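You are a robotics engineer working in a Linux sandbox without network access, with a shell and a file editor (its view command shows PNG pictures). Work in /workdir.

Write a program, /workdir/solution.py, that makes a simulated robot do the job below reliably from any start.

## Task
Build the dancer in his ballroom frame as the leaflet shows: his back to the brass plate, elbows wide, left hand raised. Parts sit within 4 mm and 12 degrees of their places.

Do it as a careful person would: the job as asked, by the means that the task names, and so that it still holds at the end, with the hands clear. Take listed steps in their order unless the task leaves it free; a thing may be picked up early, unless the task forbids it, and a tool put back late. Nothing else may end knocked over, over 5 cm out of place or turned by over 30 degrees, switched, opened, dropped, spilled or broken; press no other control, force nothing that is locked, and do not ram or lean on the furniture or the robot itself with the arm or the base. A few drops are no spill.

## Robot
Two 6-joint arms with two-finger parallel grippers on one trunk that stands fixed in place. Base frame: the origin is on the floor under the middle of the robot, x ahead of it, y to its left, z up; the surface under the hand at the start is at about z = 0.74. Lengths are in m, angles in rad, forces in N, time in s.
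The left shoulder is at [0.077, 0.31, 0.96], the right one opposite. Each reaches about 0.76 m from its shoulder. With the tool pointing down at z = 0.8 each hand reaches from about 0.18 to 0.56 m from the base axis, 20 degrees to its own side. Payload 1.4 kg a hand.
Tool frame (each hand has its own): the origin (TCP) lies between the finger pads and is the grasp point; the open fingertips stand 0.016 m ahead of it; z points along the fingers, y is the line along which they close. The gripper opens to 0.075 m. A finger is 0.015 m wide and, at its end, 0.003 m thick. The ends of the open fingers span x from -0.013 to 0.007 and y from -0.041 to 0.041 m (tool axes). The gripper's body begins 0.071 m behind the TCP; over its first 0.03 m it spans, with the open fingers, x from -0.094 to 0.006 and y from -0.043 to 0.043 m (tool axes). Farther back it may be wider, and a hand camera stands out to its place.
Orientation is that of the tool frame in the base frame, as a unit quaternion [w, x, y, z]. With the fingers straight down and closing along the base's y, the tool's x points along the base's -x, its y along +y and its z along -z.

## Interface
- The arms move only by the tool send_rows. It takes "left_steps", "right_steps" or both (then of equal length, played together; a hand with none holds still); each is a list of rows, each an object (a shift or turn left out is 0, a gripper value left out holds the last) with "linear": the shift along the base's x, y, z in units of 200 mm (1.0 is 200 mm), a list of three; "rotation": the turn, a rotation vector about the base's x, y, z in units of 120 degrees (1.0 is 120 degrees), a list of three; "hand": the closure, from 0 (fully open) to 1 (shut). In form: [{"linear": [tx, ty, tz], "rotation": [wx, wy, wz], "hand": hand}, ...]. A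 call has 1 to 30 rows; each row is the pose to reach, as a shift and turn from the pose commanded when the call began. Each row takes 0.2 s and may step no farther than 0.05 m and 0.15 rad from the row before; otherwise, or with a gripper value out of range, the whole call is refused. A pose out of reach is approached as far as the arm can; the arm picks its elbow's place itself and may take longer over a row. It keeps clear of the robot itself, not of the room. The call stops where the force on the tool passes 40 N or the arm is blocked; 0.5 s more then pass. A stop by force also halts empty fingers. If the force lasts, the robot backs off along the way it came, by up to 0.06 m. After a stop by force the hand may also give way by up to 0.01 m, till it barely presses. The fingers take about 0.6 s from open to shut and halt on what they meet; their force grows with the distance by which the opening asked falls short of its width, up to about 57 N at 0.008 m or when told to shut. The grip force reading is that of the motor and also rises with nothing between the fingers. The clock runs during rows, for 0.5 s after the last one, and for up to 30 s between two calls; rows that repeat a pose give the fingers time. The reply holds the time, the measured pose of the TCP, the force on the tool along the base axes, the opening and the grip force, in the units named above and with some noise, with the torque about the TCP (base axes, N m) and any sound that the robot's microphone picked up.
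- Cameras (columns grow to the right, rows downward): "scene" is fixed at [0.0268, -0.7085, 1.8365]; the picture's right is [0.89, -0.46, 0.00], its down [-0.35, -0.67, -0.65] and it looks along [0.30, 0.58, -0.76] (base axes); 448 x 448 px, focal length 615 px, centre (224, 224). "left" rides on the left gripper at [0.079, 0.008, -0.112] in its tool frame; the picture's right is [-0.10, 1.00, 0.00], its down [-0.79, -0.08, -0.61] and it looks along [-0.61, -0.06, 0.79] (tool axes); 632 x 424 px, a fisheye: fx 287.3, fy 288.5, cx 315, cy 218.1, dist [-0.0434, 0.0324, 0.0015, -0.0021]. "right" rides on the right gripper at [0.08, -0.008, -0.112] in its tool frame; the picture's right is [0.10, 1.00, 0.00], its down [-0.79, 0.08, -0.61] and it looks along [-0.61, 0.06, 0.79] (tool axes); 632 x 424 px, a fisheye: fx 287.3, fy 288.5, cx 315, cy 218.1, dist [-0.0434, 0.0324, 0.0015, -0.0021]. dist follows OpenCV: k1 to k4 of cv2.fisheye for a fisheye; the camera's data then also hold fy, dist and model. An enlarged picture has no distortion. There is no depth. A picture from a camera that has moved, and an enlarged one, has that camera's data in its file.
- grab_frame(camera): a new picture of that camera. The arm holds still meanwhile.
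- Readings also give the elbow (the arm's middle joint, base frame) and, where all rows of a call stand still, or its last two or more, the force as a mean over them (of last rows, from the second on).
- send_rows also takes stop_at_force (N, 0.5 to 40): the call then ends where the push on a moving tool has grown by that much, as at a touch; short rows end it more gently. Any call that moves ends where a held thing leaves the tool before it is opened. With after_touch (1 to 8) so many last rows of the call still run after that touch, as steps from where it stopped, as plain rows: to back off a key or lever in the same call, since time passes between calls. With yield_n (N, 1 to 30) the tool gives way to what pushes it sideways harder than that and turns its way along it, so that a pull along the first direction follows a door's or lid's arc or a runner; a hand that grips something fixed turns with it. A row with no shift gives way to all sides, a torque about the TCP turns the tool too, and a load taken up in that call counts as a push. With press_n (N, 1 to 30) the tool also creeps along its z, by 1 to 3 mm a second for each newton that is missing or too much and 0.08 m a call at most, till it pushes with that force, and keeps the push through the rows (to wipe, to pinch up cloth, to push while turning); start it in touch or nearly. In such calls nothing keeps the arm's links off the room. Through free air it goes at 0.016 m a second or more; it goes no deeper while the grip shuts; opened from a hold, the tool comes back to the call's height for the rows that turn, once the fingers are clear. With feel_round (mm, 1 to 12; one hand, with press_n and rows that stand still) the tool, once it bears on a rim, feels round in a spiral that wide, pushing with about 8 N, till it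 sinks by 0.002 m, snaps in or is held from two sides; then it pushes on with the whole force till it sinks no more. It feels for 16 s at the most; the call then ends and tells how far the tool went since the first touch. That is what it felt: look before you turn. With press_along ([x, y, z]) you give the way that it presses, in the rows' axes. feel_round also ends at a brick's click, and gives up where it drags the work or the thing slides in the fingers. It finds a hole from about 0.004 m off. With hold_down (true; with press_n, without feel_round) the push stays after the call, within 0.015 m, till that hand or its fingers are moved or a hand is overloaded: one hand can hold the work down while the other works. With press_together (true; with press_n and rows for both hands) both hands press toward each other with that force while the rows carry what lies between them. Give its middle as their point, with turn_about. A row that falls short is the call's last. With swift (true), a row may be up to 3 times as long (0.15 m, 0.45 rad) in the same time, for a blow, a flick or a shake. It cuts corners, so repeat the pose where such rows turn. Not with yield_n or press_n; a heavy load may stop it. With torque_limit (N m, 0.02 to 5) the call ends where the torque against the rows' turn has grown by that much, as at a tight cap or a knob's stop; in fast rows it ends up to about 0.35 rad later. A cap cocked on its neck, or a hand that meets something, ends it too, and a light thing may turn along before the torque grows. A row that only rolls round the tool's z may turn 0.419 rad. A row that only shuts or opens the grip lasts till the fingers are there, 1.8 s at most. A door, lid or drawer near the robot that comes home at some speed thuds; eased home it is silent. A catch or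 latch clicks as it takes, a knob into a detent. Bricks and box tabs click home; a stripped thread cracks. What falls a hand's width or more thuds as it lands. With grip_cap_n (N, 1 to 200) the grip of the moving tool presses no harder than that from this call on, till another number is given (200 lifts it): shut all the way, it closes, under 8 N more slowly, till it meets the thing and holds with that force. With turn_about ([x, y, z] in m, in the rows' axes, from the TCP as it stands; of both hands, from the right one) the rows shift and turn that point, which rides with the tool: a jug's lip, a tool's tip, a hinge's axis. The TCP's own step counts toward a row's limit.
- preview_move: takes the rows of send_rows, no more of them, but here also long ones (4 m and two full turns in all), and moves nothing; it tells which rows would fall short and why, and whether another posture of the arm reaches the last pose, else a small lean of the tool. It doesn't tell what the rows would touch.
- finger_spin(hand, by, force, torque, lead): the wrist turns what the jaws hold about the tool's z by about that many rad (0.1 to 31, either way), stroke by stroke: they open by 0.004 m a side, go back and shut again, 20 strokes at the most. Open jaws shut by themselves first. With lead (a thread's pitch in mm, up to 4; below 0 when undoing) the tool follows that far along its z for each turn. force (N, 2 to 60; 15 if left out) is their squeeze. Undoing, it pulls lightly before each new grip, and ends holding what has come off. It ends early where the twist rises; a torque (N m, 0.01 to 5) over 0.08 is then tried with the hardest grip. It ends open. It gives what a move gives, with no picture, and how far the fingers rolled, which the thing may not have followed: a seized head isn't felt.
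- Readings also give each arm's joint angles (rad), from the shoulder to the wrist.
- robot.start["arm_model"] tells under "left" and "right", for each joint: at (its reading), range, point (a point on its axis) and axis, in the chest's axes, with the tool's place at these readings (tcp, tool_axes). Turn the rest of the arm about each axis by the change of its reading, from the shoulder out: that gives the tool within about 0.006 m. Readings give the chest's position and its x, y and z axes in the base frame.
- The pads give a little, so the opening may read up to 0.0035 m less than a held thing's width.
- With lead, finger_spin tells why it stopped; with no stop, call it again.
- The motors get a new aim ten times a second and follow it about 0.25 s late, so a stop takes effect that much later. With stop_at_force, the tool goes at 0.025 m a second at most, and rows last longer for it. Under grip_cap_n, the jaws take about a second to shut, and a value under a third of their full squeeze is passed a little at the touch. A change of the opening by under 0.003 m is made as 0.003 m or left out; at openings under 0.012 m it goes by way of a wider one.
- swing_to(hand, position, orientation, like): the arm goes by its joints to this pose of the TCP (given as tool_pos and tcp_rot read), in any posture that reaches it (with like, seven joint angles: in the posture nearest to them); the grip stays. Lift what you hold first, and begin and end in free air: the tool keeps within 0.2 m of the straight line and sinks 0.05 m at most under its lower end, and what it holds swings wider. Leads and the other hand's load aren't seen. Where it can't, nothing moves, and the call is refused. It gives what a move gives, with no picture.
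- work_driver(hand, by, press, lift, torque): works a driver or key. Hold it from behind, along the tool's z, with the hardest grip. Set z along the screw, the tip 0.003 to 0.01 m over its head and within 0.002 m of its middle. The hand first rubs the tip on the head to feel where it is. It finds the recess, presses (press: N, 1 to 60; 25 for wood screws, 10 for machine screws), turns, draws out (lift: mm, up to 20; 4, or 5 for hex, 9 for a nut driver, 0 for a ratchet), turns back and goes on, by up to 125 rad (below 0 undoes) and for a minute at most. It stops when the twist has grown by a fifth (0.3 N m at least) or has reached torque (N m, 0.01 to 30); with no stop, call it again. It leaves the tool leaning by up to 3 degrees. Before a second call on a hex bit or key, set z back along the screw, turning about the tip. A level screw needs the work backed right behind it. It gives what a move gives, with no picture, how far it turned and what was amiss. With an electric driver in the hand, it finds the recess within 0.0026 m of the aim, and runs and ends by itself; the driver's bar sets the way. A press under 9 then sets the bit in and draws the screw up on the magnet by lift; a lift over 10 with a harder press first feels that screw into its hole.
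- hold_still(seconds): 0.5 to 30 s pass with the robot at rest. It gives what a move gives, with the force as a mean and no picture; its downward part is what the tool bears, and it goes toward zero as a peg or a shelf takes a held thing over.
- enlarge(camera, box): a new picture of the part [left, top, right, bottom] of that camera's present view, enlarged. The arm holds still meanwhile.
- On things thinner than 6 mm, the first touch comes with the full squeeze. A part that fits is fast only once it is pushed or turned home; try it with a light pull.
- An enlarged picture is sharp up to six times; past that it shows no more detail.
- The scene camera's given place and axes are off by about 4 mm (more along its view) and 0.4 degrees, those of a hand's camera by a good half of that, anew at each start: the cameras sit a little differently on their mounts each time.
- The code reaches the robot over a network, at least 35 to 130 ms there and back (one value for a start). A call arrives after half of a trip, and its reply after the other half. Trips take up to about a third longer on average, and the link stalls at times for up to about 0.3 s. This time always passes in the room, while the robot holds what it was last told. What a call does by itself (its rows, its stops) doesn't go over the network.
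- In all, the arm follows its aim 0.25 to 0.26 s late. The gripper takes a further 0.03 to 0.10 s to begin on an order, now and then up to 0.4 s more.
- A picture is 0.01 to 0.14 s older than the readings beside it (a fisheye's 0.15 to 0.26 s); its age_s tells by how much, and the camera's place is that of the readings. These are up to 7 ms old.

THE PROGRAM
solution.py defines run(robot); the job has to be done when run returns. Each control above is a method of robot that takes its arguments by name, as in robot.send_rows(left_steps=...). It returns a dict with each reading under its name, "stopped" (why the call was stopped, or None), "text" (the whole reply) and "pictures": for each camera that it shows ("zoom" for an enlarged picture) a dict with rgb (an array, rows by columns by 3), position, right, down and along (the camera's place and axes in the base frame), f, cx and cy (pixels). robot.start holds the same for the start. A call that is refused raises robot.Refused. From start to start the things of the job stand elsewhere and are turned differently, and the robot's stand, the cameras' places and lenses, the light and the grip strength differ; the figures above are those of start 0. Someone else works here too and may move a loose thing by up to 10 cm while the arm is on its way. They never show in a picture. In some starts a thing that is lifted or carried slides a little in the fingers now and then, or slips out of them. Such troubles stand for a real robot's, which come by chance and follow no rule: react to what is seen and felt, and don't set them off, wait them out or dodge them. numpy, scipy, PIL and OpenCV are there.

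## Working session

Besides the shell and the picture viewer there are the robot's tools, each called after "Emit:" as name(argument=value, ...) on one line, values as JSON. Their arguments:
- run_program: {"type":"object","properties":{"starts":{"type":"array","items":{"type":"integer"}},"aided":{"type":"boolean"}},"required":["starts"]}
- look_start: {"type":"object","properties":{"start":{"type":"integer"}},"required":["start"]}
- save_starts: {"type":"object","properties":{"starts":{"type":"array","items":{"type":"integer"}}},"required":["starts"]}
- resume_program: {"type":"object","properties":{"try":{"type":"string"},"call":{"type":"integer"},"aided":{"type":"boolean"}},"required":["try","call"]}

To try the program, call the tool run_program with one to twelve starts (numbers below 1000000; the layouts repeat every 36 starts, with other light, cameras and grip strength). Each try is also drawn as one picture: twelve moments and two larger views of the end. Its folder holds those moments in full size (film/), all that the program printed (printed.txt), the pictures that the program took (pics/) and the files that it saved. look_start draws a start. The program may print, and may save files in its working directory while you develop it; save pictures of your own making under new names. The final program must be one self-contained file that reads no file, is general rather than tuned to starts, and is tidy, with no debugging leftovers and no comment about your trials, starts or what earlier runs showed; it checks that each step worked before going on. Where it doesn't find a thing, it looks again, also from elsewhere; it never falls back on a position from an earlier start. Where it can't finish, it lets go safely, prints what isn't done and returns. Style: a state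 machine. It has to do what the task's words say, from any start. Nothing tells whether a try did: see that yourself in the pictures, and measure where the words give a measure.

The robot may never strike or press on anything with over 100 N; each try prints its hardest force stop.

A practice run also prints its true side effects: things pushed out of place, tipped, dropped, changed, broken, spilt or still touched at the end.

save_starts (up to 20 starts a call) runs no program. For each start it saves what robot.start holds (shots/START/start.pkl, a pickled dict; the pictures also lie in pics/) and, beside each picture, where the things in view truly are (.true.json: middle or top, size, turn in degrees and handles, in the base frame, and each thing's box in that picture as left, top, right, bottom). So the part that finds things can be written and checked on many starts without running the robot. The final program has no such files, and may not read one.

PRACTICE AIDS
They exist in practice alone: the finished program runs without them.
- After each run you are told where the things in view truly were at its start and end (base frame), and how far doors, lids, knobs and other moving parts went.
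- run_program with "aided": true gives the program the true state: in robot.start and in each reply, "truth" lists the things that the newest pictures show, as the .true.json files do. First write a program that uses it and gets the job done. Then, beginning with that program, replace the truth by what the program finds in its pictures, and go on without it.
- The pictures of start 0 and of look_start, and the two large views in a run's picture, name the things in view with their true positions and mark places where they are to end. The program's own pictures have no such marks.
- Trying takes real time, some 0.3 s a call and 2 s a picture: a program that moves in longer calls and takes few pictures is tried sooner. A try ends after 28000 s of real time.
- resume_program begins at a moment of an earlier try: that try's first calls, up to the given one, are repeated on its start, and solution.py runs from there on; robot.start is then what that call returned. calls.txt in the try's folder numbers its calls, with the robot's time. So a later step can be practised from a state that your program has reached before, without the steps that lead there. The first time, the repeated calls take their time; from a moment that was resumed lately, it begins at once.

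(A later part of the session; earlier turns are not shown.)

```bash
cd /workdir/dev; cat drive.py dbg.py t5.py t17.py t20.py sm.py ed.py; cat d_parts.py
```

```text
"""dev driver: logs states, checkpoints each step, draws fits"""
import os,sys,glob,json,traceback,time,pickle
from l_job import *
import dbg,viz
np.set_printoptions(precision=1,suppress=True,linewidth=200)
def mend(J):
    r=J.room;r.arms[0].other,r.arms[1].other=r.arms[::-1]
    for o,k,v in [(r,'lost',[]),(J.finder,'plinth_lost',False),(J,'at_peg',False),(J,'reviewed',False),(J,'reviews',0),(J,'searches',0),(J,'looks',0)]+[]:
        if not hasattr(o,k): setattr(o,k,v)
    pass
    if J.step: J.step=next(s for s in STEPS if s.name==J.step.name)
def number(): return int(os.getcwd().split('start')[-1])
def drive(robot,stop=None,resume=None,patch=None,cap=1e9,skip=()):
    sys.stdout=open('log.txt','w',1);os.makedirs('ck',exist_ok=True);os.makedirs('v',exist_ok=True)
    pickle.dump(dict(robot.start),open('start.pkl','wb'));robot=dbg.Spy(robot)
    STEPS[:]=[s for s in STEPS if not any(k in s.name for k in skip)]
    if resume:
        path,n=resume;J,name=dbg.load(path,robot);robot.n=n;mend(J)
    else: J=Job(robot);name='survey'
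    if patch: patch(J)
    obs=Room.observe
    def observe(room,pictures,things,*a,**k):
        v=obs(room,pictures,things,*a,**k)
        if any(p.fisheye is None for p in pictures) and any(t.kind not in('finger',) for t in things):
            ims=[viz.draw(p,th,bl,count=150) for p,th,bl in room.views(pictures,things)]
            h=max(i.shape[0] for i in ims);im=np.hstack([np.pad(i,((0,h-i.shape[0]),(0,0),(0,0))) for i in ims])
            cv2.imwrite(f'v/{robot.n:04d}.jpg',im[...,::-1],[1,85])
        return v
    Room.observe=observe
    state=getattr(J,name)
    while state:
        name=state.__name__
        p=J.plan
        print(robot.stamp(),name.upper(),J.step.name if J.step else '',f'{p.arm.side} {p.way} c{p.cost:.1f} w{p.width*1000:.0f} rel{p.release*1000:.0f}' if p and name in('approach','carry','put_down','offer') else '')
        if name in('choose','decide','carry','recover','align','approach','verify','seek','review'): 
            dbg.dump((J,name),f'ck/{robot.n:04d}_{name}.pkl')
        if stop and stop(J,name): break
        if time.time()-robot.t0>cap and name in('choose','decide','recover','seek'): break
        try: state=J.advance(state)
        except Exception: traceback.print_exc(file=sys.stdout);break
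    print(robot.stamp(),'END')
"""dev harness: call counting, checkpoints"""
import pickle,io,time,os,sys,resource
import numpy as np
from b_shape import Shape
def registry():
    R={}
    for mod in list(sys.modules.values()):
        if getattr(mod,'__file__',None) and '/workdir/dev/' in mod.__file__ and os.path.basename(mod.__file__)[1]=='_':
            for k,v in vars(mod).items():
                if isinstance(v,Shape): R[k]=v
                elif isinstance(v,(list,dict)) and k.isupper():
                    for kk,vv in (v.items() if isinstance(v,dict) else enumerate(v)):
                        if isinstance(vv,Shape): R[f'{k}/{kk}']=vv
    return R
class Spy:
    def __init__(s,robot,first=0):
        s.robot=robot;s.start=robot.start;s.Refused=robot.Refused;s.n=first;s.last=robot.start;s.t0=time.time();s.clock=0
    def __getattr__(s,name):
        f=getattr(s.robot,name)
        def call(**k):
            r=f(**k);s.n+=1;s.last=r;s.clock=r.get('clock',s.clock)
            if not isinstance(s.robot,Replay):
                with open('replies.pkl','ab') as out: pickle.dump((s.n,name,{**r,'pictures':{c:{**p,'rgb':None} for c,p in r.get('pictures',{}).items()}}),out)
            if r.get('stopped') or 'short' in r.get('text',''): print('   !!',s.n,name,r.get('stopped'),[l for l in r['text'].split('\n') if 'short' in l])
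            for l in r.get('text','').split('\n'):
                if 'sound' in l.lower() or 'heard' in l.lower(): print('   !!',s.n,l)
            return r
        return call
    def stamp(s): return f"[{s.n} t={s.clock:.0f} real={time.time()-s.t0:.0f} cpu={time.process_time():.0f} mem={resource.getrusage(0).ru_maxrss//1024}]"
class Diverged(Exception): pass
class Replay:
    """serves the recorded replies of a run from call n+1 on"""
    class Refused(Exception): pass
    def __init__(s,run,n=0):
        s.run,s.n,s.replies=run,n,{}
        with open(f'/workdir/runs/{run}/replies.pkl','rb') as f:
            while f.peek(1):
                k,name,r=pickle.load(f);s.replies[k]=name,r
        p=f'/workdir/runs/{run}/start.pkl';s.start=pickle.load(open(p,'rb')) if os.path.exists(p) else None
    def __getattr__(s,name):
        def call(**k):
            import pc,cv2
            s.n+=1
            if s.n not in s.replies or s.replies[s.n][0]!=name: raise Diverged((s.n,name))
            r=s.replies[s.n][1]
            if name in('grab_frame','enlarge'): r={**r,'pictures':{c:{**p,'rgb':cv2.imread(pc.find(s.run,s.n))[...,::-1]} for c,p in r['pictures'].items()}}
            return r
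        return call
def dump(obj,path):
    ids={id(v):k for k,v in registry().items()}
    class P(pickle.Pickler):
        def persistent_id(s,o):
            if isinstance(o,Spy): return 'ROBOT'
            if isinstance(o,Shape): return ids.get(id(o))
    with open(path,'wb') as f: P(f).dump(obj)
def load(path,robot=None):
    R=registry()
    class U(pickle.Unpickler):
        def persistent_load(s,k): return robot if k=='ROBOT' else R[k]
    return U(open(path,'rb')).load()
import os,glob,sys,time
os.environ['OMP_NUM_THREADS']=os.environ['OPENBLAS_NUM_THREADS']='1'
from l_job import *
import dbg
np.set_printoptions(precision=2,suppress=True,linewidth=200)
def lean(T): return np.degrees(np.arccos(-T[2,2]))
def setq(arm,q): arm.hand.q=q;arm.hand.T=arm.hand.true(q)
def room(S):
    for r in sorted(glob.glob(f'/workdir/runs/0[3-9]*_start{S}/ck')+glob.glob(f'/workdir/runs/029_start{S}/ck'),reverse=True):
        f=sorted(glob.glob(r+'/*choose.pkl'))
        if f and '030_start12' not in r:
            J=dbg.load(f[0])[0]
            if not J.built: return J.room
    for p in (f'015_start{S}/room.pkl',):
        if os.path.exists('/workdir/runs/'+p): return dbg.load('/workdir/runs/'+p).room
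def simulate(R,only=None,noise=1,seed=0):
    P=Planner(R);built={'plinth':R.plinth};loose=list(R.parts);n=0;T0=time.time();rng=np.random.default_rng(seed)
    R.arms[0].other,R.arms[1].other=R.arms[::-1]
    for step in STEPS:
        o='';t=time.time();part=None;avoid=[];bad=False
        for a in R.arms: setq(a,REST[a.side]);a.held=None
        if not [p for p in loose if p.kind==step.kind]: print('  MISSING',step.name);R.parts.append(R.add(step.kind,SHAPES[step.kind],built[step.bearer].pose@step.seat,PLAY));built[step.name]=R.parts[-1];continue
        for hop in range(14 if not only or any(k in step.name for k in only) else 0):
            plans=[P.plan(p,step,built[step.bearer],avoid) for p in ([part] if part else loose) if p.kind==step.kind];plans=[p for p in plans if p]
            if not plans:
                o+=' NONE '+str([(p.middle,p.pose[2,:3]) for p in ([part] if part else loose) if p.kind==step.kind]);bad=True;break
            pl=min(plans,key=lambda p:p.cost);part=pl.part;arm=pl.arm
            if arm.held is not part:
                n+=1;o+=f' [{arm.side[0]} {pl.way[0]}{pl.cost:.1f} w{pl.width*1000:.0f} l{lean(part.pose@pl.hold):.0f}';avoid.append((arm,pl.hold))
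                T=part.pose if arm.other.held else shifted(part.pose,LIFT*EZ)
                setq(arm,arm.hand.joints(T@pl.hold));setq(arm.other,REST[arm.other.side]);arm.opening=pl.width-.001;arm.held=part;arm.other.held=None
                part.put(T@pl.hold@untwist(rng.normal(size=6)*noise*[.001,0,.001,.015,.03,.015])@inverse(pl.hold),arm.hand)
            elif pl.way=='table':
                part.put(pl.goal,R.table);o+=f'>table{pl.cost:.1f} up{pl.goal[2,:3].round(1)}]';arm.held=None;setq(arm,REST[arm.side])
            elif pl.way=='air':
                setq(arm,arm.hand.joints(pl.goal@pl.hold));o+=f'>air{pl.cost:.1f}]'
            else: o+=f'>seat{pl.cost:.1f} l{lean(built[step.bearer].pose@pl.goal@pl.hold):.0f} r{pl.release*1000:.0f}]';break
        else:
            if o: o+=' LOOP';bad=True
        part=part or [p for p in loose if p.kind==step.kind][0]
        part.put(built[step.bearer].pose@step.seat,R.plinth);built[step.name]=part;loose.remove(part)
        if bad or o.count(' [')>2 or (only and o) or time.time()-t>40: print(f'  {step.name:17s}{time.time()-t:3.0f}s',o,flush=True)
    print('  transfers',n,'time %.0f'%(time.time()-T0),flush=True)
if __name__=='__main__':
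    only=[a for a in sys.argv[1:] if not a.isdigit()]
    for S in [int(a) for a in sys.argv[1:] if a.isdigit()]:
        R=room(S)
        if R is None: print('no room',S);continue
        print('start',S,R.plinth.pose[:2,3],'yaw %.0f'%np.degrees(twist(R.plinth.pose)[5]));simulate(R,only)
import os
os.environ['OMP_NUM_THREADS']=os.environ['OPENBLAS_NUM_THREADS']='1'
import sys,time
from l_job import *
import dbg,drive,viz
np.set_printoptions(precision=1,suppress=True,linewidth=200)
run=sys.argv[1];last=int(sys.argv[2])
os.chdir('/tmp')
robot=dbg.Spy(dbg.Replay(run))
J=Job(robot)
obs=Room.observe
def observe(room,pictures,things,*a,**k):
    v=obs(room,pictures,things,*a,**k)
    if things[0].kind!='finger':
        print(robot.n,' '.join(f'{t.kind[:6]}:{s:.2f}' for t,s in v.items() if s is not None),'|',*[twist(inverse(a.read)@a.tool)*1000 for a in room.arms],room.table.T[:2,3]*1000,*[twist(m.T)[[0,1,5]]*1000 for m in room.mats])
    if things[0].kind=='mat':
        for k,(p,th,bl) in enumerate(room.views(pictures,things)): cv2.imwrite(f'/tmp/s{robot.n}_{k}.jpg',viz.draw(p,th,bl,count=150)[...,::-1])
    if robot.n>last: sys.exit()
    return v
Room.observe=observe
J.survey()
from t5 import *
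R=room(int(sys.argv[1]));name=sys.argv[2];R.arms[0].other,R.arms[1].other=R.arms[::-1]
P=Planner(R);built={'plinth':R.plinth}
for a in R.arms: setq(a,REST[a.side])
for step in STEPS:
    part=next(p for p in R.loose if p.kind==step.kind)
    if step.name==name: break
    part.put(built[step.bearer].pose@step.seat,R.plinth);built[step.name]=part
for f in ('by_air','by_table','foresee','places'):
    def wrap(f=f,g=getattr(Planner,f)):
        def h(*a,**k):
            t=time.time();r=g(*a,**k)
            print('  ',f,'%.1fs'%(time.time()-t),[(p.arm.side,p.cost) for p in r] if f[0]=='b' else (np.isfinite(r).sum(1),r.min(1)) if f[0]=='f' else (len(r),np.unique(r[:,:2,3].round(2),axis=0)[::8].tolist()));return r
        return h
    setattr(Planner,f,wrap())
table=grips(part.kind)
print([(a.side,np.isfinite(t).sum(),t.min()) for a in R.arms for t in [P.taking(a,part,table)]])
pl=P.plan(part,step,built[step.bearer]);print(pl and (pl.way,pl.cost,pl.goal,pl.hold))
"""compact summary of runs: sm.py 029 [start]"""
import sys,glob,re
for d in sorted(glob.glob('/workdir/runs/%s_start%s'%(sys.argv[1],sys.argv[2] if len(sys.argv)>2 else '*'))):
    print('==',d.split('/')[-1]);cur=None;line='';feel=0;t0=0
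    def flush():
        if cur: print(f'  {cur:17s}{line}')
    for l in open(d+'/log.txt'):
        m=re.match(r'\[(\d+) t=(\d+) real=(\d+) cpu=(\d+) mem=(\d+)\] (\w+) ?(.*)',l)
        if m:
            st=m[6];name=re.split(r' (left|right) (seat|table|air)',m[7])[0].strip()
            if feel: line+=f'f{feel} ';feel=0
            if st=='END': line+=f' END real={m[3]} cpu={m[4]} mem={m[5]}'
            elif name!=cur and st not in('CHOOSE','SURVEY') : flush();cur=name;line=f'@{m[1]:>4}/{m[3]:>4}s '
            p=re.search(r' (left|right) (seat|table|air) c([\d.]+) w(\d+) rel(\d+)',m[7])
            if st=='APPROACH': line+=f'{p[1][0].upper()}{p[2][0]}{float(p[3]):.0f} '
            elif st=='CARRY': line+=f'>C{float(p[3]):.0f}r{p[5]} '
            elif st in('PUT_DOWN','OFFER','RECOVER','SEEK','PRESS','REVIEW','SET_ASIDE','FINISH'): line+=st.lower()+f'@{m[1]} '
        elif l.startswith('   feel'): feel+=1
        elif l.startswith('   pressed'): line+='p'
        elif l.startswith('   seated'):
            v=[float(x) for x in re.findall(r'-?\d+\.\d*',l)];line+=f' OK(dz{v[2]:.1f} z{v[8]:.1f} yaw{v[5]/17.45:.0f})'
        elif l.startswith('   !!'): line+='{'+l.strip()[3:70]+'} '
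        elif not l.startswith('   '): line+='«'+l.strip().split(': ')[-1][:70]+'» '
    flush()
def sub(f,*pairs):
    s=open('/workdir/dev/'+f).read()
    for a,b in pairs:
        assert s.count(a)==1,(f,a,s.count(a))
        s=s.replace(a,b)
    open('/workdir/dev/'+f,'w').write(s)
from c_vision import *


# ---------------------------------------------------------------- the kit (mm)
# A part's origin is the lower mouth of its hole, and z runs up the hole.

def disc(x, low):
    return lathe(WOOD, [(low, 8.55), (low + 2.2, 9.7), (low + 6.7, 9.7), (low + 8.9, 8.55)], (x, 0), count=20)


def bore(height, angle=0, half=3.05):
    return hole((0, 0), height, 1, angle, half), hole((0, 0), 0, -1, angle, half)


def scapula(side):
    outline = rounded([(-21, 4.85), (-17.4, -27.3), (6.7, -2.3), (6.75, 4.85)], 3) * [side, 1]
    return Shape(Piece([ring(outline, y, axis=1) for y in (-26.3, -22.5)], RED),
                 block(RED, (-9.7, 9.7), (-22.5, 9.55), (0, 7.8)), *bore(7.8, 15 * side))


def bow_tie(side):
    outline = np.array([(0.5, 58.3), (7.8, 55.1), (7.8, 63.5), (0.5, 60.3)]) * [side, 1]
    return Piece([ring(outline, y, axis=1) for y in (13.3, 15.8)], BLACK)


SHAPES = {
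    'shoe': Shape(
        loft(BLACK, [(0, 10.2, 25.6, 0, 12.85), (5, 10.5, 25.6, 0, 12.85), (9, 10.25, 25.1, 0, 12.7),
                     (14, 9, 14.1, 0, 2.15)], 2.6, count=28), *bore(14)),
    'shin': Shape(lathe(GREY, [(0, 7.9), (17, 9.05), (32, 10.3), (45, 10.4), (58, 9.05)], count=20), *bore(58)),
    'thigh': Shape(lathe(GREY, [(0, 9.65), (18, 11.9), (32, 12.75), (46, 13.45), (59, 12.6)], count=20), *bore(59)),
    'pelvis': Shape(
        loft(GREY, [(0, 28.3, 14.7), (6, 31, 18), (14, 31.2, 18.55), (22, 29.1, 18.1), (30, 24.55, 16.1)], 2.64, count=28),
        peg((0, 0), 30, 74, half=4), hole((-16.65, 0), 0, -1), hole((16.65, 0), 0, -1)),
    'waist ring': Shape(
        loft(WHITE, [(0, 23.9, 15.9), (1.5, 24.5, 16.55), (9.5, 24.5, 16.55), (11, 23.9, 15.9)], 2.35, count=28),
        *bore(11, half=4.05)),
    'chest': Shape(
        loft(WHITE, [(0, 24.35, 16.3), (12, 30.65, 18.85), (26, 36.9, 20.5), (36, 40, 20), (42, 40.7, 18.05)], 2.7, count=28),
        loft(WHITE, [(42, 19.1, 17.6), (55, 19.1, 15.9), (63, 17.7, 13.35), (67.8, 11.4, 9.8)], 2.7),
        bow_tie(-1), bow_tie(1), block(BLACK, (-1, 1), (-21, -19), (17, 38)), peg((0, 0), 67.8, 93.8),
        peg((-30.7, 0), 42, 65.9, -15), peg((30.7, 0), 42, 65.9, 15), hole((0, 0), 0, -1, half=4.05)),
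    'left scapula': scapula(-1),
    'right scapula': scapula(1),
    'upper arm': Shape(
        lathe(WHITE, [(0, 8.05), (4, 10.65), (9, 10.95), (14, 10.65), (18, 8.05)], count=20),
        loft(WHITE, [(6.3, 9, 8.9, 0, 9), (18, 10.75, 9, 0, 9), (27.8, 10.2, 9, 0, 9)], 2.75, axis=0, count=20),
        loft(WOOD, [(27.8, 9.5, 9, 0, 9), (44.85, 8, 8.9, 0, 9)], 2.75, axis=0, count=20),
        block(WOOD, (44.85, 48.5), (-5.9, 5.9), (1, 8.4)), disc(55.5, 0), peg((55.5, 0), 8.9, 17.3), *bore(18)),
    'raised forearm': Shape(
        loft(WOOD, [(0, 8.5, 8.5), (4, 9.6, 9.6), (16, 9.5, 9.5, 2.2, 0), (33, 8.7, 8.7, 6.4, 0),
                    (50, 7.05, 7.05, 11.4, 0)], count=20), peg((11.4, 0), 50, 58.9), hole((0, 0), 0, -1)),
    'level forearm': Shape(
        disc(0, 0), block(WOOD, (7, 10.7), (-5.85, 5.85), (0.5, 8.4)),
        loft(WOOD, [(10.7, 7.8, 8.85), (20, 8.6, 8.85), (30, 8.15, 8.85), (36.9, 6.7, 8.85)], 2.9, axis=0, count=20),
        block(WOOD, (36.9, 40.4), (-5.85, 5.85), (-8.4, -0.5)), disc(47.45, -8.9), peg((47.45, 0), 0, 8.4), *bore(8.9)),
    'raised hand': Shape(
        loft(WOOD, [(0, 7.05, 7.05), (8, 7.1, 8.9), (17, 5.6, 10), (28, 4, 9.45), (37, 2.6, 5.35)], count=20),
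        stick(WOOD, (0, -5.6, 11.3), (0, -14.4, 21), (3.2, 2.55)), hole((0, 0), 0, -1)),
    'level hand': Shape(
        disc(0, 0), block(WOOD, (7, 11.7), (-5.9, 5.9), (0.5, 8)),
        loft(WOOD, [(10.7, 5.2, 7.5, 0, 1.6), (19, 4.95, 9.9, 0, 1.6), (27, 4.4, 9.7, 0, 1.6), (34, 3.6, 8.7, 0, 1.6),
                    (39.9, 2.65, 5.2, 0, 1.6)], axis=0, count=16),
        stick(WOOD, (15.5, 0, 7), (25, 0, 13.6), (3.4, 2.7)), *bore(8.9)),
    'neck ring': Shape(lathe(WOOD, [(0, 8.5), (11.1, 7.6)], count=20), *bore(11.1)),
    'head': Shape(
        loft(WOOD, [(0, 7, 8, 0, 0.8), (6, 11.25, 13.2, 0, 0.8), (14, 14.2, 16.5), (22, 15.15, 17.5, 0, -0.6),
                    (27, 15.35, 17.65, 0, -0.6)], count=20),
        loft(BLACK, [(27, 15.4, 17.7), (32, 14.7, 16.85), (38.4, 11.05, 13.35), (41.4, 6.7, 8.25), (42.4, 2.5, 3)],
             at=(0, -0.6), count=20),
        loft(BLACK, [(12.3, 10.6, 10.5), (20, 15, 13), (27, 15.5, 12.9)], at=(0, -5.3), count=20),
        stick(WOOD, (0, 17.4, 13), (0, 15, 21), (2.4, 1.5), 8), hole((0, 0), 0, -1)),
}

PLINTH_HALF, PLINTH_HEIGHT = np.array([80, 62.5]) * MM, 16 * MM
PLINTH = Shape(
    Piece([ring(square(80 - inset, 62.5 - inset), z)
           for z, inset in ((0, 1.8), (0.6, 0.5), (1.8, 0), (14.2, 0), (15.5, 0.5), (16, 1.8))], BROWN),
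    *[peg((x, -7.5), 16, 164, tip=(1.25, 2.8)) for x in (-16.65, 16.65)],
    Mark(ring(square(50.5, 8.75), 16.8, (0, -49.25)), EZ, PRINT, BRASS))


# ---------------------------------------------------------------- the table (mm, from the point between its two mats)

def stands(side):
    """The wooden stands on a mat, on which the kit is packed."""
    pegs = [(29.6, 39.9, 8), (109.8, 84.9, 8), (109.8, 27.9, 8), (34.9, -54.7, 45.9)]
    pieces = [block(WOOD, (14.4, 43.3), sorted((-63.5 * side, -46.25 * side)), (8, 45.9))]
    if side > 0:
        pegs.append((-42.2, 54.9, 8))
    else:
        pegs.append((-125.2, 74.8, 21.3))
        pieces += [lathe(WOOD, [(8, 7.9), (21.3, 7.9)], (-125.2, -74.8), count=16),
                   block(WOOD, (-109.3, -97.3), (-80.8, -68.8), (8, 13.7))]
    return Shape(*pieces, *[peg((x, y * side), z, z + 7, half=2.65, colour=WOOD, tip=(1.3, 2)) for x, y, z in pegs])


TABLE_HEIGHT, MAT_HEIGHT = 0.74, 8 * MM
TABLE_LOW, TABLE_HIGH = np.array([-0.195, -0.61]), np.array([0.604, 0.61])
MAT_HALF, MAT_OFFSET = np.array([0.1445, 0.1046]), 0.26
MAT = Shape(block(GREEN, (-144.5, 144.5), (-104.6, 104.6), (7.9, 8)))
STANDS = [stands(1), stands(-1)]
BASKET = Shape(block(BLUE, (183, 481), (396, 603), (0, 88)), block(WHITE, (220, 450), (420, 580), (88, 135)))
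LEAFLET = Shape(Piece([ring([(0, 1), (2, 1), (155, 263), (153, 263)], y, axis=1) for y in (-211.7, 211.7)], PAPER),
                block(PAPER, (2, 190), (-211.7, 211.7), (0, 2), seen=False))


# ---------------------------------------------------------------- the robot (mm; the hand in tool axes)

def finger(side, tip):
    """One finger, measured from its pad."""
    sections = [(tip, -5.4, 6.4, -0.3, 2.4), (-12.6, -28, 6.6, 0.5, 6.8), (-38, -51.4, 6.4, 2.3, 17.6),
                (-51, -66, 6.5, 3, 22.8), (-63, -92, 7, 4.2, 23.2)]
    return Shape(*hollowed([[(back, side * inner, z), (front, side * inner, z), (front, side * outer, z),
                             (back, side * outer, z)] for z, back, front, inner, outer in sections], BLACK))


FINGERS = {side: finger(side, 13.4) for side in (1, -1)}
SOLID_FINGERS = {side: finger(side, 15) for side in (1, -1)}
PALM = Shape(block(BLACK, (-94, 6), (-44, 44), (-90, -63)), lathe(BLACK, [(-195, 30), (-90, 30)], (-44, 0), count=12),
             block(BLACK, (-94, -66), (-17, 17), (-114, -90)),
             block(BLACK, (-20, 76), (-11, 11), (-132, -116)), block(BLACK, (72, 104), (-21, 21), (-138, -104)))
RAILS = Shape(block(BLACK, (-94, 7), (-62, 62), (-92, -62)))
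HAND_ROOM = Shape(block(BLACK, (-60, 10), (-55, 55), (-63, 20)))
WIDEST, EMPTY = 75 * MM, 0.7 * MM    # the fingers' openings
BEAM = Shape(block(BLACK, (-80, 163), (-434, 434), (794, 860)), block(BLACK, (-75, -10), (-30, 30), (860, 1400)))
# Balls that cover an arm: link, centre in the link's axes, radius.
BALLS = [(0, (0, 0, -60), 50), (1, (0, 0, 0), 55), (1, (0, 0, 65), 45), (1, (0, 0, 130), 45), (1, (0, 0, 195), 48),
         (2, (0, 0, 0), 55), (2, (20, 0, 50), 50), (2, (80, 0, 60), 45), (2, (135, 0, 60), 42), (2, (190, 0, 60), 42),
         (3, (0, 0, 0), 45), (3, (74, 0, 65), 45), (3, (35, 0, 40), 40)]
```

```bash
cd /workdir/dev; cat c_vision.py
```

```text
from b_shape import *


# ---------------------------------------------------------------- pictures

def hidden(points, eye, things):
    """Which points the things (shape and pose) cover from the eye."""
    rays = unit(points - eye)
    covered = np.zeros(len(points), bool)
    for shape, T in things:
        to_middle = apply(T, shape.middle) - eye
        test = ~covered & (to_middle @ to_middle - (rays @ to_middle).clip(0) ** 2 < shape.radius ** 2)
        if test.any():
            back = inverse(T)
            covered[test] = shape.hides(apply(back, points[test]), apply(back, eye))
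    return covered


class Picture:
    """One camera picture. Its chain of nodes gives the camera's pose in the room."""

    def __init__(self, data, chain=None):
        self.rgb = np.ascontiguousarray(data['rgb'])
        self.size = np.array(self.rgb.shape[1::-1])
        self.focal = np.array([data['f'], data.get('fy', data['f'])])
        self.centre = np.array([data['cx'], data['cy']]) - 0.5
        self.fisheye = np.array(data['dist']) if data.get('model') == 'fisheye' else None
        axes = np.array([data['right'], data['down'], data['along']]).T
        self.read = pose(Rotation.from_matrix(axes).as_matrix(), data['position'])
        self.chain = chain or [Node(self.read)]
        self.blockers, self.grey = [], np.zeros(3, np.float32)
        self.open = self.bare = None
        self.axis = self.rays(self.size / 2)
        self.cone = np.arccos(self.rays(self.size * np.array([[0, 0], [0, 1], [1, 0], [1, 1]])) @ self.axis).max()

    @property
    def pose(self):
        return chained(self.chain)

    def freeze(self, anchor):
        """Keeps the camera and the hands where they are now, as seen from a node, whatever the robot does next."""
        back = inverse(anchor.pose)
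        self.chain = anchor.chain + [Node(back @ self.pose), self.chain[-1]]
        self.blockers = [(shape, anchor.chain + [Node(back @ chained(chain))]) for shape, chain in self.blockers]
        return self

    def stretch(self, angle):
        k, sq = self.fisheye, angle ** 2
        return 1 + sq * (k[0] + sq * (k[1] + sq * (k[2] + sq * k[3])))

    def pixels(self, points):
        """Pixels of points given in the camera's axes."""
        flat, depth = points[..., :2], points[..., 2:]
        if self.fisheye is None:
            return flat / np.maximum(depth, 1e-4) * self.focal + self.centre
        radius = np.linalg.norm(flat, axis=-1, keepdims=True) + 1e-9
        angle = np.minimum(np.arctan2(radius, depth), 1.5)
        return flat / radius * angle * self.stretch(angle) * self.focal + self.centre

    def rays(self, pixels):
        """Directions of pixels in the camera's axes."""
        flat = (pixels - self.centre) / self.focal
        radius = np.linalg.norm(flat, axis=-1, keepdims=True) + 1e-9
        angle = np.arctan(radius) if self.fisheye is None else radius / self.stretch(radius / self.stretch(radius))
        return np.concatenate([flat / radius * np.sin(angle), np.cos(angle)], -1)

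    def project(self, points):
        return self.pixels(apply(inverse(self.pose), points))

    def contains(self, pixels, border=2):
        inside = ((pixels > border) & (pixels < self.size - 1 - border)).all(-1)
        if self.fisheye is not None:
            inside &= np.linalg.norm(pixels - self.centre, axis=-1) < 300
        return inside

    def may_show(self, shape, T):
        middle = apply(inverse(self.pose) @ T, shape.middle)
        distance = np.linalg.norm(middle)
        return distance < shape.radius or np.arccos(middle @ self.axis / distance) < self.cone + np.arcsin(shape.radius / distance)

    def scale(self, points):
        """Pixels per metre at points given in the camera's axes."""
        return self.focal[0] / (points[..., 2].clip(0.02) if self.fisheye is None else np.linalg.norm(points, axis=-1))

    @functools.lru_cache(maxsize=6)
    def levels(self):
        """Log brightness and two log colour ratios, in full size and halved up to four times."""
        logs = np.log(cv2.GaussianBlur(self.rgb.astype(np.float32), (0, 0), 0.7) + 10)
        levels = [cv2.transform(logs, np.array([[1 / 3, 1 / 3, 1 / 3], [1, -1, 0], [0, -1, 1]], np.float32))]
        for _ in range(4):
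            levels.append(cv2.pyrDown(levels[-1]))
        return levels

    def sample(self, pixels, level=0):
        places = (pixels.reshape(pixels.shape[0], -1, 2) / 2 ** level).astype(np.float32)
        values = cv2.remap(self.levels()[level], places, None, cv2.INTER_LINEAR, borderMode=cv2.BORDER_REPLICATE)
        return values.reshape(pixels.shape[:-1] + (3,)) - self.grey

    def hidden(self, points, things=(), but=None):
        """Which points are covered by the things or by the hands, but for the one shape that ends in this node."""
        hands = [(shape, chained(chain)) for shape, chain in self.blockers if chain[-1] is not but]
        return hidden(points, self.pose[:3, 3], list(things) + hands)

    def explain(self, things, height):
        """Notes which pixels are left open by the hands and by the things, and gives where they meet a level."""
        camera = self.pose
        column, row = np.meshgrid(*[np.arange(1.5, n, 4) for n in self.size])
        rays = self.rays(np.stack([column, row], -1)) @ camera[:3, :3].T
        points = camera[:3, 3] + rays * ((height - camera[2, 3]) / rays[..., 2:].clip(max=-0.05))
        covered = self.hidden(points.reshape(-1, 3), things).reshape(row.shape)
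        self.open = ndimage.binary_erosion((rays[..., 2] < -0.05) & ~covered, border_value=1)
        return points

    def open_at(self, pixels):
        column, row = np.moveaxis((pixels.clip(0, self.size - 5) / 4).astype(int), -1, 0)
        return self.contains(pixels) & self.open[row, column]


# Each paint against the table's grey: log brightness and the two log colour ratios, then how widely they scatter.
PAINTS = np.array([[-0.1, 0, 0.04, 0.45, 0.09, 0.09], [-0.8, 0, 0.01, 0.5, 0.1, 0.1], [0.55, 0, 0, 0.4, 0.09, 0.09],
                   [0.1, 0.2, -0.31, 0.6, 0.09, 0.12], [-0.15, 0.9, -0.08, 0.6, 0.25, 0.15], [-0.27, -0.34, -0.04, 0.4, 0.13, 0.12],
                   [-0.28, 0.3, -0.13, 0.45, 0.11, 0.1], [0, 0, 0, 1.5, 0.2, 0.25], [0.1, 0.2, -0.7, 0.6, 0.15, 0.25],
                   [0.5, 0.03, -0.05, 0.28, 0.1, 0.1], [0.1, -0.22, 0.22, 0.6, 0.15, 0.15]], np.float32)


def looks_like(values, colours, leeway=(1, 1, 1)):
    """How well sampled values match the paints, from 0 to 1."""
    paint = PAINTS[colours]
    away = ((values - paint[..., :3]) / (paint[..., 3:] * np.float32(leeway))) ** 2
    return 1 / (1 + (away.sum(-1) / 2) ** 2)


# ---------------------------------------------------------------- fitting shapes to pictures

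class Node:
    """A pose. With a spread (m and rad, own axes, or a covariance) a fit may move it from where it is expected."""

    def __init__(self, T, spread=None):
        self.T = T.copy()
        self.expect(spread)

    def expect(self, spread, T=None):
        self.prior = (self.T if T is None else T).copy()
        self.weight = None
        if spread is not None:
            spread = np.asarray(spread, float)
            self.weight = np.linalg.inv(spread) if spread.ndim == 2 else np.diag(np.repeat(spread, 6 // len(spread)) ** -2.)
        return self

    def offset(self):
        return twist(inverse(self.prior) @ self.T)


def twist(T):
    return np.concatenate([T[:3, 3], cv2.Rodrigues(T[:3, :3])[0][:, 0]])


def untwist(vector):
    return pose(turn(vector[3:]), vector[:3])


def chained(chain):
    T = chain[0].T
    for node in chain[1:]:
        T = T @ node.T
    return T


class Trace:
    """The edges that a picture shows near the contour of one shape."""
    STEPS = 14

    def __init__(self, picture, shape, chain, others, reach, count):
        self.picture, self.shape, self.chain = picture, shape, chain
        T = chained(chain)
        seen = inverse(picture.pose) @ T
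        extent = min(shape.radius, np.linalg.norm(apply(seen, shape.middle)) * picture.cone * 0.8)
        self.spacing = max(0.6 * MM, 8 * extent / count)
        found = shape.contour(inverse(seen)[:3, 3], self.spacing)
        points = apply(seen, found['points'])
        keep = picture.contains(picture.pixels(points), 4) & (points[:, 2] > 0.02)
        if keep.any():
            clear = found['points'][keep] + found['across'][keep] * 0.5 * MM
            keep[keep] = ~picture.hidden(apply(T, clear), others, chain[-1])
        self.found = found = {name: values[keep] for name, values in found.items()}
        self.count = int(keep.sum())
        if self.count:
            self.search(points[keep], found['along'] @ seen[:3, :3].T, found['across'] @ seen[:3, :3].T, reach)

    def search(self, points, along, across, reach):
        """Keeps the three best edges across each contour point, as planes through the camera."""
        picture, kinds = self.picture, self.found['kinds']
        scale = picture.scale(points)
        self.pixel = 1 / np.median(scale)
        self.step = step = max(reach / (self.STEPS - 3), 0.7 * self.pixel)
        level = int(np.clip(np.log2(step / self.pixel) + 0.3, 0, 4))
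        base = picture.pixels(points)
        per_across = picture.pixels(points + across * step) - base
        per_along = picture.pixels(points + along * max(step, 1.5 * self.pixel)) - base
        places = base[:, None, None] + np.arange(-self.STEPS, self.STEPS + 1)[:, None, None] * per_across[:, None, None] \
            + np.arange(-2, 3)[:, None] * per_along[:, None, None] * 0.8
        samples = picture.sample(places, level)
        values = samples.mean(2)
        slope = (values[:, 2:] - values[:, :-2]) * [1, 1.3, 1.3]
        strength = np.linalg.norm(slope, axis=-1)
        left, middle, right = strength[:, :-2], strength[:, 1:-1], strength[:, 2:]
        sharp = (middle - 0.6 * ndimage.minimum_filter1d(middle, 7, axis=1)).clip(0)
        floor = 0.02 + 1.5 * np.percentile(strength, 35)
        worth = sharp ** 2 / (sharp ** 2 + floor ** 2) * (1 + sharp.clip(max=1)) * (middle >= left) * (middle > right)
        inner = looks_like(values[:, :-4], self.found['colours'][:, None], (3, 1.5, 1.5))
        brighter = slope[:, 1:-1, 0] > 0
        worth *= np.where((kinds == HOLE)[:, None], 0.15 + 0.85 * brighter, 0.15 + 0.85 * inner)
        worth *= picture.contains(places[:, 2:-2, 2])
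        best = np.argsort(-worth, 1)[:, :3]
        left, middle, right, self.worth = (np.take_along_axis(v, best, 1) for v in (left, middle, right, worth))
        fine = ((left - right) / np.minimum(2 * (left - 2 * middle + right), -1e-9)).clip(-0.5, 0.5)
        offsets = (best - self.STEPS + 2 + fine) * step
        self.planes = unit(cross(points[:, None] + across[:, None] * offsets[..., None], along[:, None]))
        self.planes *= np.sign(np.sum(self.planes * across[:, None], -1))[..., None]

    def match(self, width):
        """Contour points in the room, the normals of their edges' planes, their misses, and their weights."""
        camera = self.picture.pose
        points = apply(chained(self.chain), self.found['points'])
        planes = self.planes @ camera[:3, :3].T
        misses = np.einsum('nkj,nj->nk', planes, points - camera[:3, 3])
        chance = self.worth * np.exp(-0.5 * (misses / width) ** 2)
        weights = chance / (chance.sum(1, keepdims=True) + 0.12)
        total = weights.sum(1) + 1e-9
        return points, np.einsum('nk,nkj->nj', weights, planes) / total[:, None], (weights * misses).sum(1) / total, total

    def support(self):
        """For each contour point, how surely an edge lies right on it."""
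        if not self.count:
            return np.zeros(0)
        misses = np.einsum('nkj,nj->nk', self.planes, apply(inverse(self.picture.pose) @ chained(self.chain), self.found['points']))
        return (self.worth.clip(max=1) ** 1.5 * np.exp(-0.5 * (misses / (0.4 * MM + 0.6 * self.pixel)) ** 2)).max(1)


def ladder(reach, finest=1.3 * MM):
    """Search distances from coarse to fine."""
    return np.geomspace(reach, finest, max(int(np.log2(reach / finest) + 1.7), 2))


class Fit:
    """Moves the free nodes until the shapes' contours lie on the pictures' edges.

    views: for each picture, the things (shape, chain) to fit and the things that only hide them.
    tied: further free nodes, and the inverse of their joint covariance.
    """

    def __init__(self, views, reaches, count=160, tied=((), np.zeros((0, 0)))):
        chains = [chain for picture, things, _ in views for chain in [picture.chain] + [c for _, c in things]]
        own = {id(node): node for chain in chains for node in chain if node.weight is not None}
        self.nodes = list(tied[0]) + list(own.values())
        self.slot = {id(node): slice(6 * k, 6 * k + 6) for k, node in enumerate(self.nodes)}
        self.H = self.weight = block_diag(tied[1], *[node.weight for node in own.values()])
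        for reach in reaches:
            self.traces = []
            for picture, things, blockers in views:
                placed = [(shape, chained(chain)) for shape, chain in list(things) + list(blockers)]
                self.traces += [Trace(picture, shape, chain, placed[:k] + placed[k + 1:], reach, count)
                                for k, (shape, chain) in enumerate(things)]
            for share in (0.6, 0.45, 0.33, 0.25) if self.nodes else ():
                self.step(reach * share)

    def offsets(self):
        return np.concatenate([node.offset() for node in self.nodes])

    def levers(self, trace, points, normals):
        """How each free node moves a trace's points along the normals, as seen from its camera."""
        rows = np.zeros((len(points), len(self.weight)))
        for sign, chain in ((1, trace.chain), (-1, trace.picture.chain)):
            T = np.eye(4)
            for node in chain:
                T = T @ node.T
                if id(node) in self.slot:
                    shift, arm = normals @ T[:3, :3], (points - T[:3, 3]) @ T[:3, :3]
                    rows[:, self.slot[id(node)]] += sign * np.hstack([shift, cross(arm, shift)])
        return rows

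    def equations(self, width):
        H, g = self.weight.copy(), self.weight @ self.offsets()
        for trace in self.traces:
            if trace.count:
                spread = max(width, 0.8 * trace.step)
                points, normals, misses, weights = trace.match(spread)
                rows = self.levers(trace, points, normals)
                weights = weights * min(1, 30 / trace.count) / ((0.35 * MM) ** 2 + spread ** 2)
                H += rows.T @ (rows * weights[:, None])
                g += rows.T @ (weights * misses)
        return H, g

    def step(self, width):
        self.H, g = self.equations(width)
        change = -np.linalg.solve(self.H, g)
        for node in self.nodes:
            node.T = node.T @ untwist(change[self.slot[id(node)]])

    def undo(self):
        for node in self.nodes:
            node.T = node.prior

    def covariance(self, node):
        s = self.slot[id(node)]
        return np.linalg.inv(self.H)[s, s]

    def support(self, node=None):
        """The share of the contour (of the thing that ends in this node) that lies on edges, and its point count."""
        found = [t.support() for t in self.traces if node is None or t.chain[-1] is node]
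        found = np.concatenate(found) if found else []
        return (float(np.mean(found)) if len(found) else 0.0), len(found)
```

```bash
cd /workdir/dev; timeout 500 python t17.py 030_start12 100 2>&1 | head -40
```

```text
2 mat:0.44 mat:0.61 | [-18.2  -1.2  -0.7  13.3  18.4 -55.5] [ 15.3   0.5  -1.6 -21.4 -47.1 -36.3] [403.  181.5] [ -3.4 261.5  12.8] [   3.4 -261.5   22.1]
2 mat:0.44 mat:0.61 | [-18.6  -1.1  -1.   13.6  19.6 -55.3] [ 15.5   0.5  -1.4 -22.1 -47.9 -36.2] [403.1 181.7] [ -3.3 261.5  12.9] [   3.4 -261.5   22.4]
6 mat:0.54 mat:0.33 stands:0.02 stands:0.00 | [ -6.5   7.1  -1.7  12.6  14.4 -62. ] [ 14.7 -12.1  -6.2 -18.5 -45.1 -28.2] [395.9 181. ] [ -3.6 261.2  14.8] [   3.5 -261.2   22.5]
6 plinth:0.71 | [ -6.5   6.4  -1.3   9.4  10.3 -62.3] [ 14.4 -12.3  -6.1 -17.9 -45.  -28.4] [396.4 180.5] [ -3.7 261.1  14.8] [   3.5 -261.1   22.3]
14 mat:0.40 mat:0.41 stands:0.02 stands:0.01 | [ -9.9   1.1   1.9  22.9   0.5 -57.1] [ 15.2 -12.5  -6.3 -18.4 -44.6 -26.2] [396.  180.1] [ -3.4 261.3  13.3] [   3.2 -261.1   21.2]
20 mat:0.58 mat:0.35 stands:0.02 | [  1.4  10.    3.8   6.3  30.6 -44.7] [ 15.  -12.3  -6.3 -18.4 -44.7 -25.5] [396.5 180.4] [ -3.3 261.3  13.2] [   3.1 -261.2   20.5]
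20 plinth:0.78 | [  2.   10.4   2.4   2.2  28.2 -50.7] [ 14.5 -12.7  -6.  -17.8 -44.7 -27.4] [395.5 180.6] [ -2.4 260.9  14.5] [   4.4 -261.7   21.5]
27 mat:0.43 stands:0.01 | [ -3.5   4.3   1.5  18.6  11.7 -46.9] [ 15.3 -12.9  -6.2 -18.1 -44.6 -24.9] [395.3 180.2] [ -2.  260.9  13.3] [   4.1 -261.7   20.1]
27  | [ -3.5   4.3   1.6  18.3  11.6 -47.1] [ 15.3 -12.9  -6.2 -18.1 -44.6 -24.9] [395.3 180.2] [ -2.  260.9  13.3] [   4.1 -261.7   20.1]
34 mat:0.43 stands:0.04 | [ -8.7  -9.9   3.1  17.3  22.7 -56.5] [ 15.4 -12.8  -6.2 -18.2 -44.6 -24.6] [395.3 180.3] [ -1.9 260.9  13.1] [   4.1 -261.7   19.9]
34 plinth:0.52 | [ -8.8  -9.6   3.1  15.4  22.8 -49.8] [ 16.2 -12.6  -6.5 -19.2 -44.4 -22.4] [395.7 180.6] [ -2.5 260.9  11.5] [   3.  -261.7   19. ]
34 leafle:0.79 | [ -8.5  -9.5   2.9  13.8  23.1 -51.1] [ 15.8 -12.4  -6.5 -19.1 -44.6 -23.5] [396.2 179.5] [ -3.6 262.3  13.9] [   3.1 -260.3   21.4]
40 mat:0.50 mat:0.36 stands:0.02 | [  4.3   9.9  -2.   16.3  16.8 -54.8] [ 16.3 -12.8  -6.5 -19.2 -44.4 -23. ] [396.  179.3] [ -3.5 262.2  13.4] [   2.8 -260.5   20.9]
40 plinth:0.76 | [  4.   10.4  -1.9  12.8  16.7 -56.9] [ 16.2 -12.8  -6.4 -19.  -44.4 -23.6] [395.4 179.4] [ -3.  261.9  13.8] [   3.5 -260.6   21.1]
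40 leafle:0.60 | [  3.3  10.9  -1.2  15.8  18.7 -55.1] [ 16.3 -12.7  -6.5 -18.9 -44.6 -23.2] [396.5 179. ] [ -3.7 262.2  12.4] [   2.1 -260.    20.4]
45 mat:0.51 stands:0.01 | [ -0.9   7.   -0.5  23.3  -3.6 -48.4] [ 16.5 -12.6  -6.5 -19.1 -44.6 -22.4] [396.4 179. ] [ -3.6 262.2  12.4] [   2.2 -259.9   20.3]
45  | [ -1.    7.   -0.5  23.   -4.2 -47.9] [ 16.5 -12.6  -6.6 -19.2 -44.6 -22.1] [396.4 179. ] [ -3.5 262.2  12.1] [   2.1 -260.    20. ]
50 mat:0.57 stands:0.00 | [  8.8   7.1   1.6  20.   14.3 -45.9] [ 16.5 -12.4  -6.6 -19.3 -44.7 -21.6] [396.6 179.1] [ -3.5 262.3  11.7] [   2.  -259.9   19.8]
50 plinth:0.80 | [  8.9   8.4   2.1  20.   14.6 -48.3] [ 16.6 -12.4  -6.6 -19.3 -44.8 -21.4] [396.3 179.3] [ -3.2 262.1  11.9] [   2.3 -260.1   19.7]
50 leafle:0.36 | [  8.9   8.4   2.1  20.   14.6 -48.3] [ 16.6 -12.4  -6.6 -19.3 -44.8 -21.4] [396.3 179.3] [ -3.2 262.1  11.9] [   2.3 -260.1   19.7]
50 leafle:0.42 | [  8.9   8.4   2.1  20.   14.6 -48.3] [ 16.6 -12.4  -6.6 -19.3 -44.8 -21.4] [396.3 179.3] [ -3.2 262.1  11.9] [   2.3 -260.1   19.7]
56 mat:0.53 mat:0.44 stands:0.01 stands:0.01 | [-12.9   0.1  -0.7   1.1  13.6 -57. ] [ 16.1 -11.9  -6.6 -19.1 -45.  -21.7] [396.7 179.6] [ -3.3 262.1  12.2] [   2.4 -259.9   19.8]
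56 plinth:0.67 | [-12.    0.1  -0.5   1.4  12.8 -54.4] [ 16.3 -11.8  -6.7 -19.4 -45.1 -21.2] [396.9 179.7] [ -3.5 262.   12.1] [   2.  -259.9   19.4]
56 leafle:0.89 | [-12.4  -0.1  -0.5  -0.   15.6 -54.9] [ 16.3 -11.9  -6.7 -19.3 -45.1 -21.1] [396.4 179.9] [ -2.9 261.8  11.7] [   2.4 -260.1   19.3]
59 mat:0.58 mat:0.63 stands:0.01 stands:0.01 | [-11.5  11.3  -3.9  -9.3  12.7 -54.7] [ 16.9 -11.4  -7.  -20.1 -45.2 -18.3] [396.9 180.3] [ -3.  261.9  10.8] [   1.8 -260.1   17.3]
59 plinth:0.74 | [-11.2  11.3  -4.1  -6.8  12.3 -54.5] [ 17.  -11.6  -7.  -20.2 -45.1 -18.2] [396.9 180.2] [ -3.1 261.9  10.7] [   1.6 -260.2   17.3]
59  | [-11.3  11.2  -4.1  -7.   12.4 -53.8] [ 17.1 -11.6  -7.  -20.2 -45.1 -18. ] [396.9 180.4] [ -2.9 261.7  10.2] [   1.5 -260.4   16.7]
62 mat:0.57 mat:0.58 stands:0.03 stands:0.01 | [-13.2   3.1   2.   -8.2  13.4 -55.4] [ 17.  -11.4  -7.  -20.2 -45.2 -17.8] [397.  180.5] [ -2.9 261.8  10.4] [   1.6 -260.2   16.6]
62 plinth:0.57 | [-12.3   2.7   2.   -8.1  13.9 -54.3] [ 17.2 -11.3  -7.1 -20.4 -45.2 -17.6] [397.  180.6] [ -3.1 261.7  10.5] [   1.4 -260.3   16.5]
62 leafle:0.75 | [-12.5   2.6   2.1  -9.3  15.6 -54.5] [ 17.1 -11.3  -7.1 -20.5 -45.3 -17.5] [397.1 180.8] [ -3.1 261.6  10.5] [   1.3 -260.4   16.7]
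65 mat:0.45 stands:0.01 | [  1.5  -9.3   6.4 -28.    6.3 -59. ] [ 17.4 -11.3  -7.1 -20.6 -45.3 -17.1] [396.9 180.8] [ -3.1 261.6  10.3] [   1.3 -260.4   16.6]
65  | [  1.5  -9.3   6.4 -27.8   6.3 -58.9] [ 17.4 -11.3  -7.1 -20.6 -45.3 -17.1] [396.9 180.8] [ -3.1 261.6  10.2] [   1.3 -260.4   16.5]
69 mat:0.06 mat:0.28 stands:0.10 | [ -3.6 -10.2   6.6  -7.   27.1 -49.9] [ 23.5 -15.    6.  -14.2 -23.2 -41.8] [394.6 177.8] [ -2.4 261.9   8.6] [   1.1 -260.1   14.7]
69 plinth:0.08 | [ -3.6 -10.2   6.6  -7.   27.1 -49.9] [ 23.5 -15.1   5.9 -14.1 -23.6 -42.6] [394.7 177.8] [ -2.4 261.9   8.6] [   1.1 -260.1   14.7]
69 plinth:0.16 | [ -3.6 -10.2   6.6  -7.   27.1 -49.9] [ 23.5 -15.1   5.9 -14.1 -23.6 -42.6] [394.7 177.8] [ -2.4 261.9   8.6] [   1.1 -260.1   14.7]
69 leafle:0.53 | [ -2.7 -10.6   6.   -8.1  27.2 -51.6] [ 24.9 -15.1   5.7 -14.8 -34.3 -46.3] [394.6 177.2] [ -2.6 261.7   9.1] [   1.2 -260.3   15.2]
77 mat:0.10 mat:0.34 stands:0.14 stands:0.09 | [ -3.2 -11.2   6.3  -6.7  27.1 -49.6] [ 31.5 -16.7   4.6 -25.4 -13.6 -53.2] [394.7 176.6] [ -2.3 261.9   8.4] [   1.1 -260.2   14.5]
77 plinth:0.08 | [ -3.2 -11.2   6.3  -6.7  27.1 -49.6] [ 31.5 -16.7   4.5 -25.3 -13.8 -53.2] [394.8 176.6] [ -2.3 261.9   8.4] [   1.1 -260.2   14.5]
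77 plinth:0.29 | [ -3.2 -11.2   6.3  -6.7  27.1 -49.6] [ 31.5 -16.7   4.5 -25.3 -13.8 -53.2] [394.8 176.6] [ -2.3 261.9   8.4] [   1.1 -260.2   14.5]
77 plinth:0.56 | [ -3.3 -11.6   6.4  -6.3  27.1 -49.1] [ 31.9 -16.4   6.4 -20.  -20.4 -50.6] [394.8 176.4] [ -2.3 261.7   8.4] [   1.1 -260.3   14.3]
```

```bash
cd /workdir/dev; python -c "
import cv2,numpy as np
a=[cv2.imread(f'/tmp/s{n}.jpg') for n in ('2_0','2_1','6_0','69_0')]
print([i.shape for i in a])
cv2.imwrite('/workdir/pics/t.png',np.vstack([np.hstack(a[:2]),np.hstack(a[2:])]))"; ls /workdir/runs | tail -30; ls /workdir/shots | head -40; cat /workdir/shots/12/pics/*left*.true.json | head -c 600
```

```text
[(424, 632, 3), (424, 632, 3), (424, 632, 3), (424, 632, 3)]
020_start4
020_start5
020_start7
020_start8
021_start2
022_start2
023_start2
024_start2
025_start7
026_start2
027_start2
027_start5
027_start7
028_start2
029_start0
029_start10
029_start13
029_start4
029_start5
029_start7
029_start8
029_start9
030_start1
030_start10
030_start12
030_start14
030_start2
030_start4
030_start7
030_start9
0
1
10
11
12
13
14
15
16
17
2
3
4
5
6
7
8
9
{"time_s": 0.0, "things": [{"name": "figure plinth", "centre": [0.415, 0.2, 0.822], "size": [0.16, 0.125, 0.164], "yaw": 119.0, "tilt": 0, "foot_top_z": [0.74, 0.904], "box": [107, 159, 217, 315]}, {"name": "toy shoe", "centre": [0.581, 0.521, 0.752], "size": [0.021, 0.051, 0.014], "yaw": -179.0, "tilt": 37, "foot_top_z": [0.74, 0.764], "box": [344, 281, 373, 291]}, {"name": "toy shoe", "centre": [0.298, -0.032, 0.755], "size": [0.021, 0.051, 0.014], "yaw": -47.0, "tilt": 0, "foot_top_z": [0.748, 0.762], "box": [31, 161, 56, 187]}, {"name": "pelvis block", "centre": [0.563, 0.364, 0.785], "siz
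```

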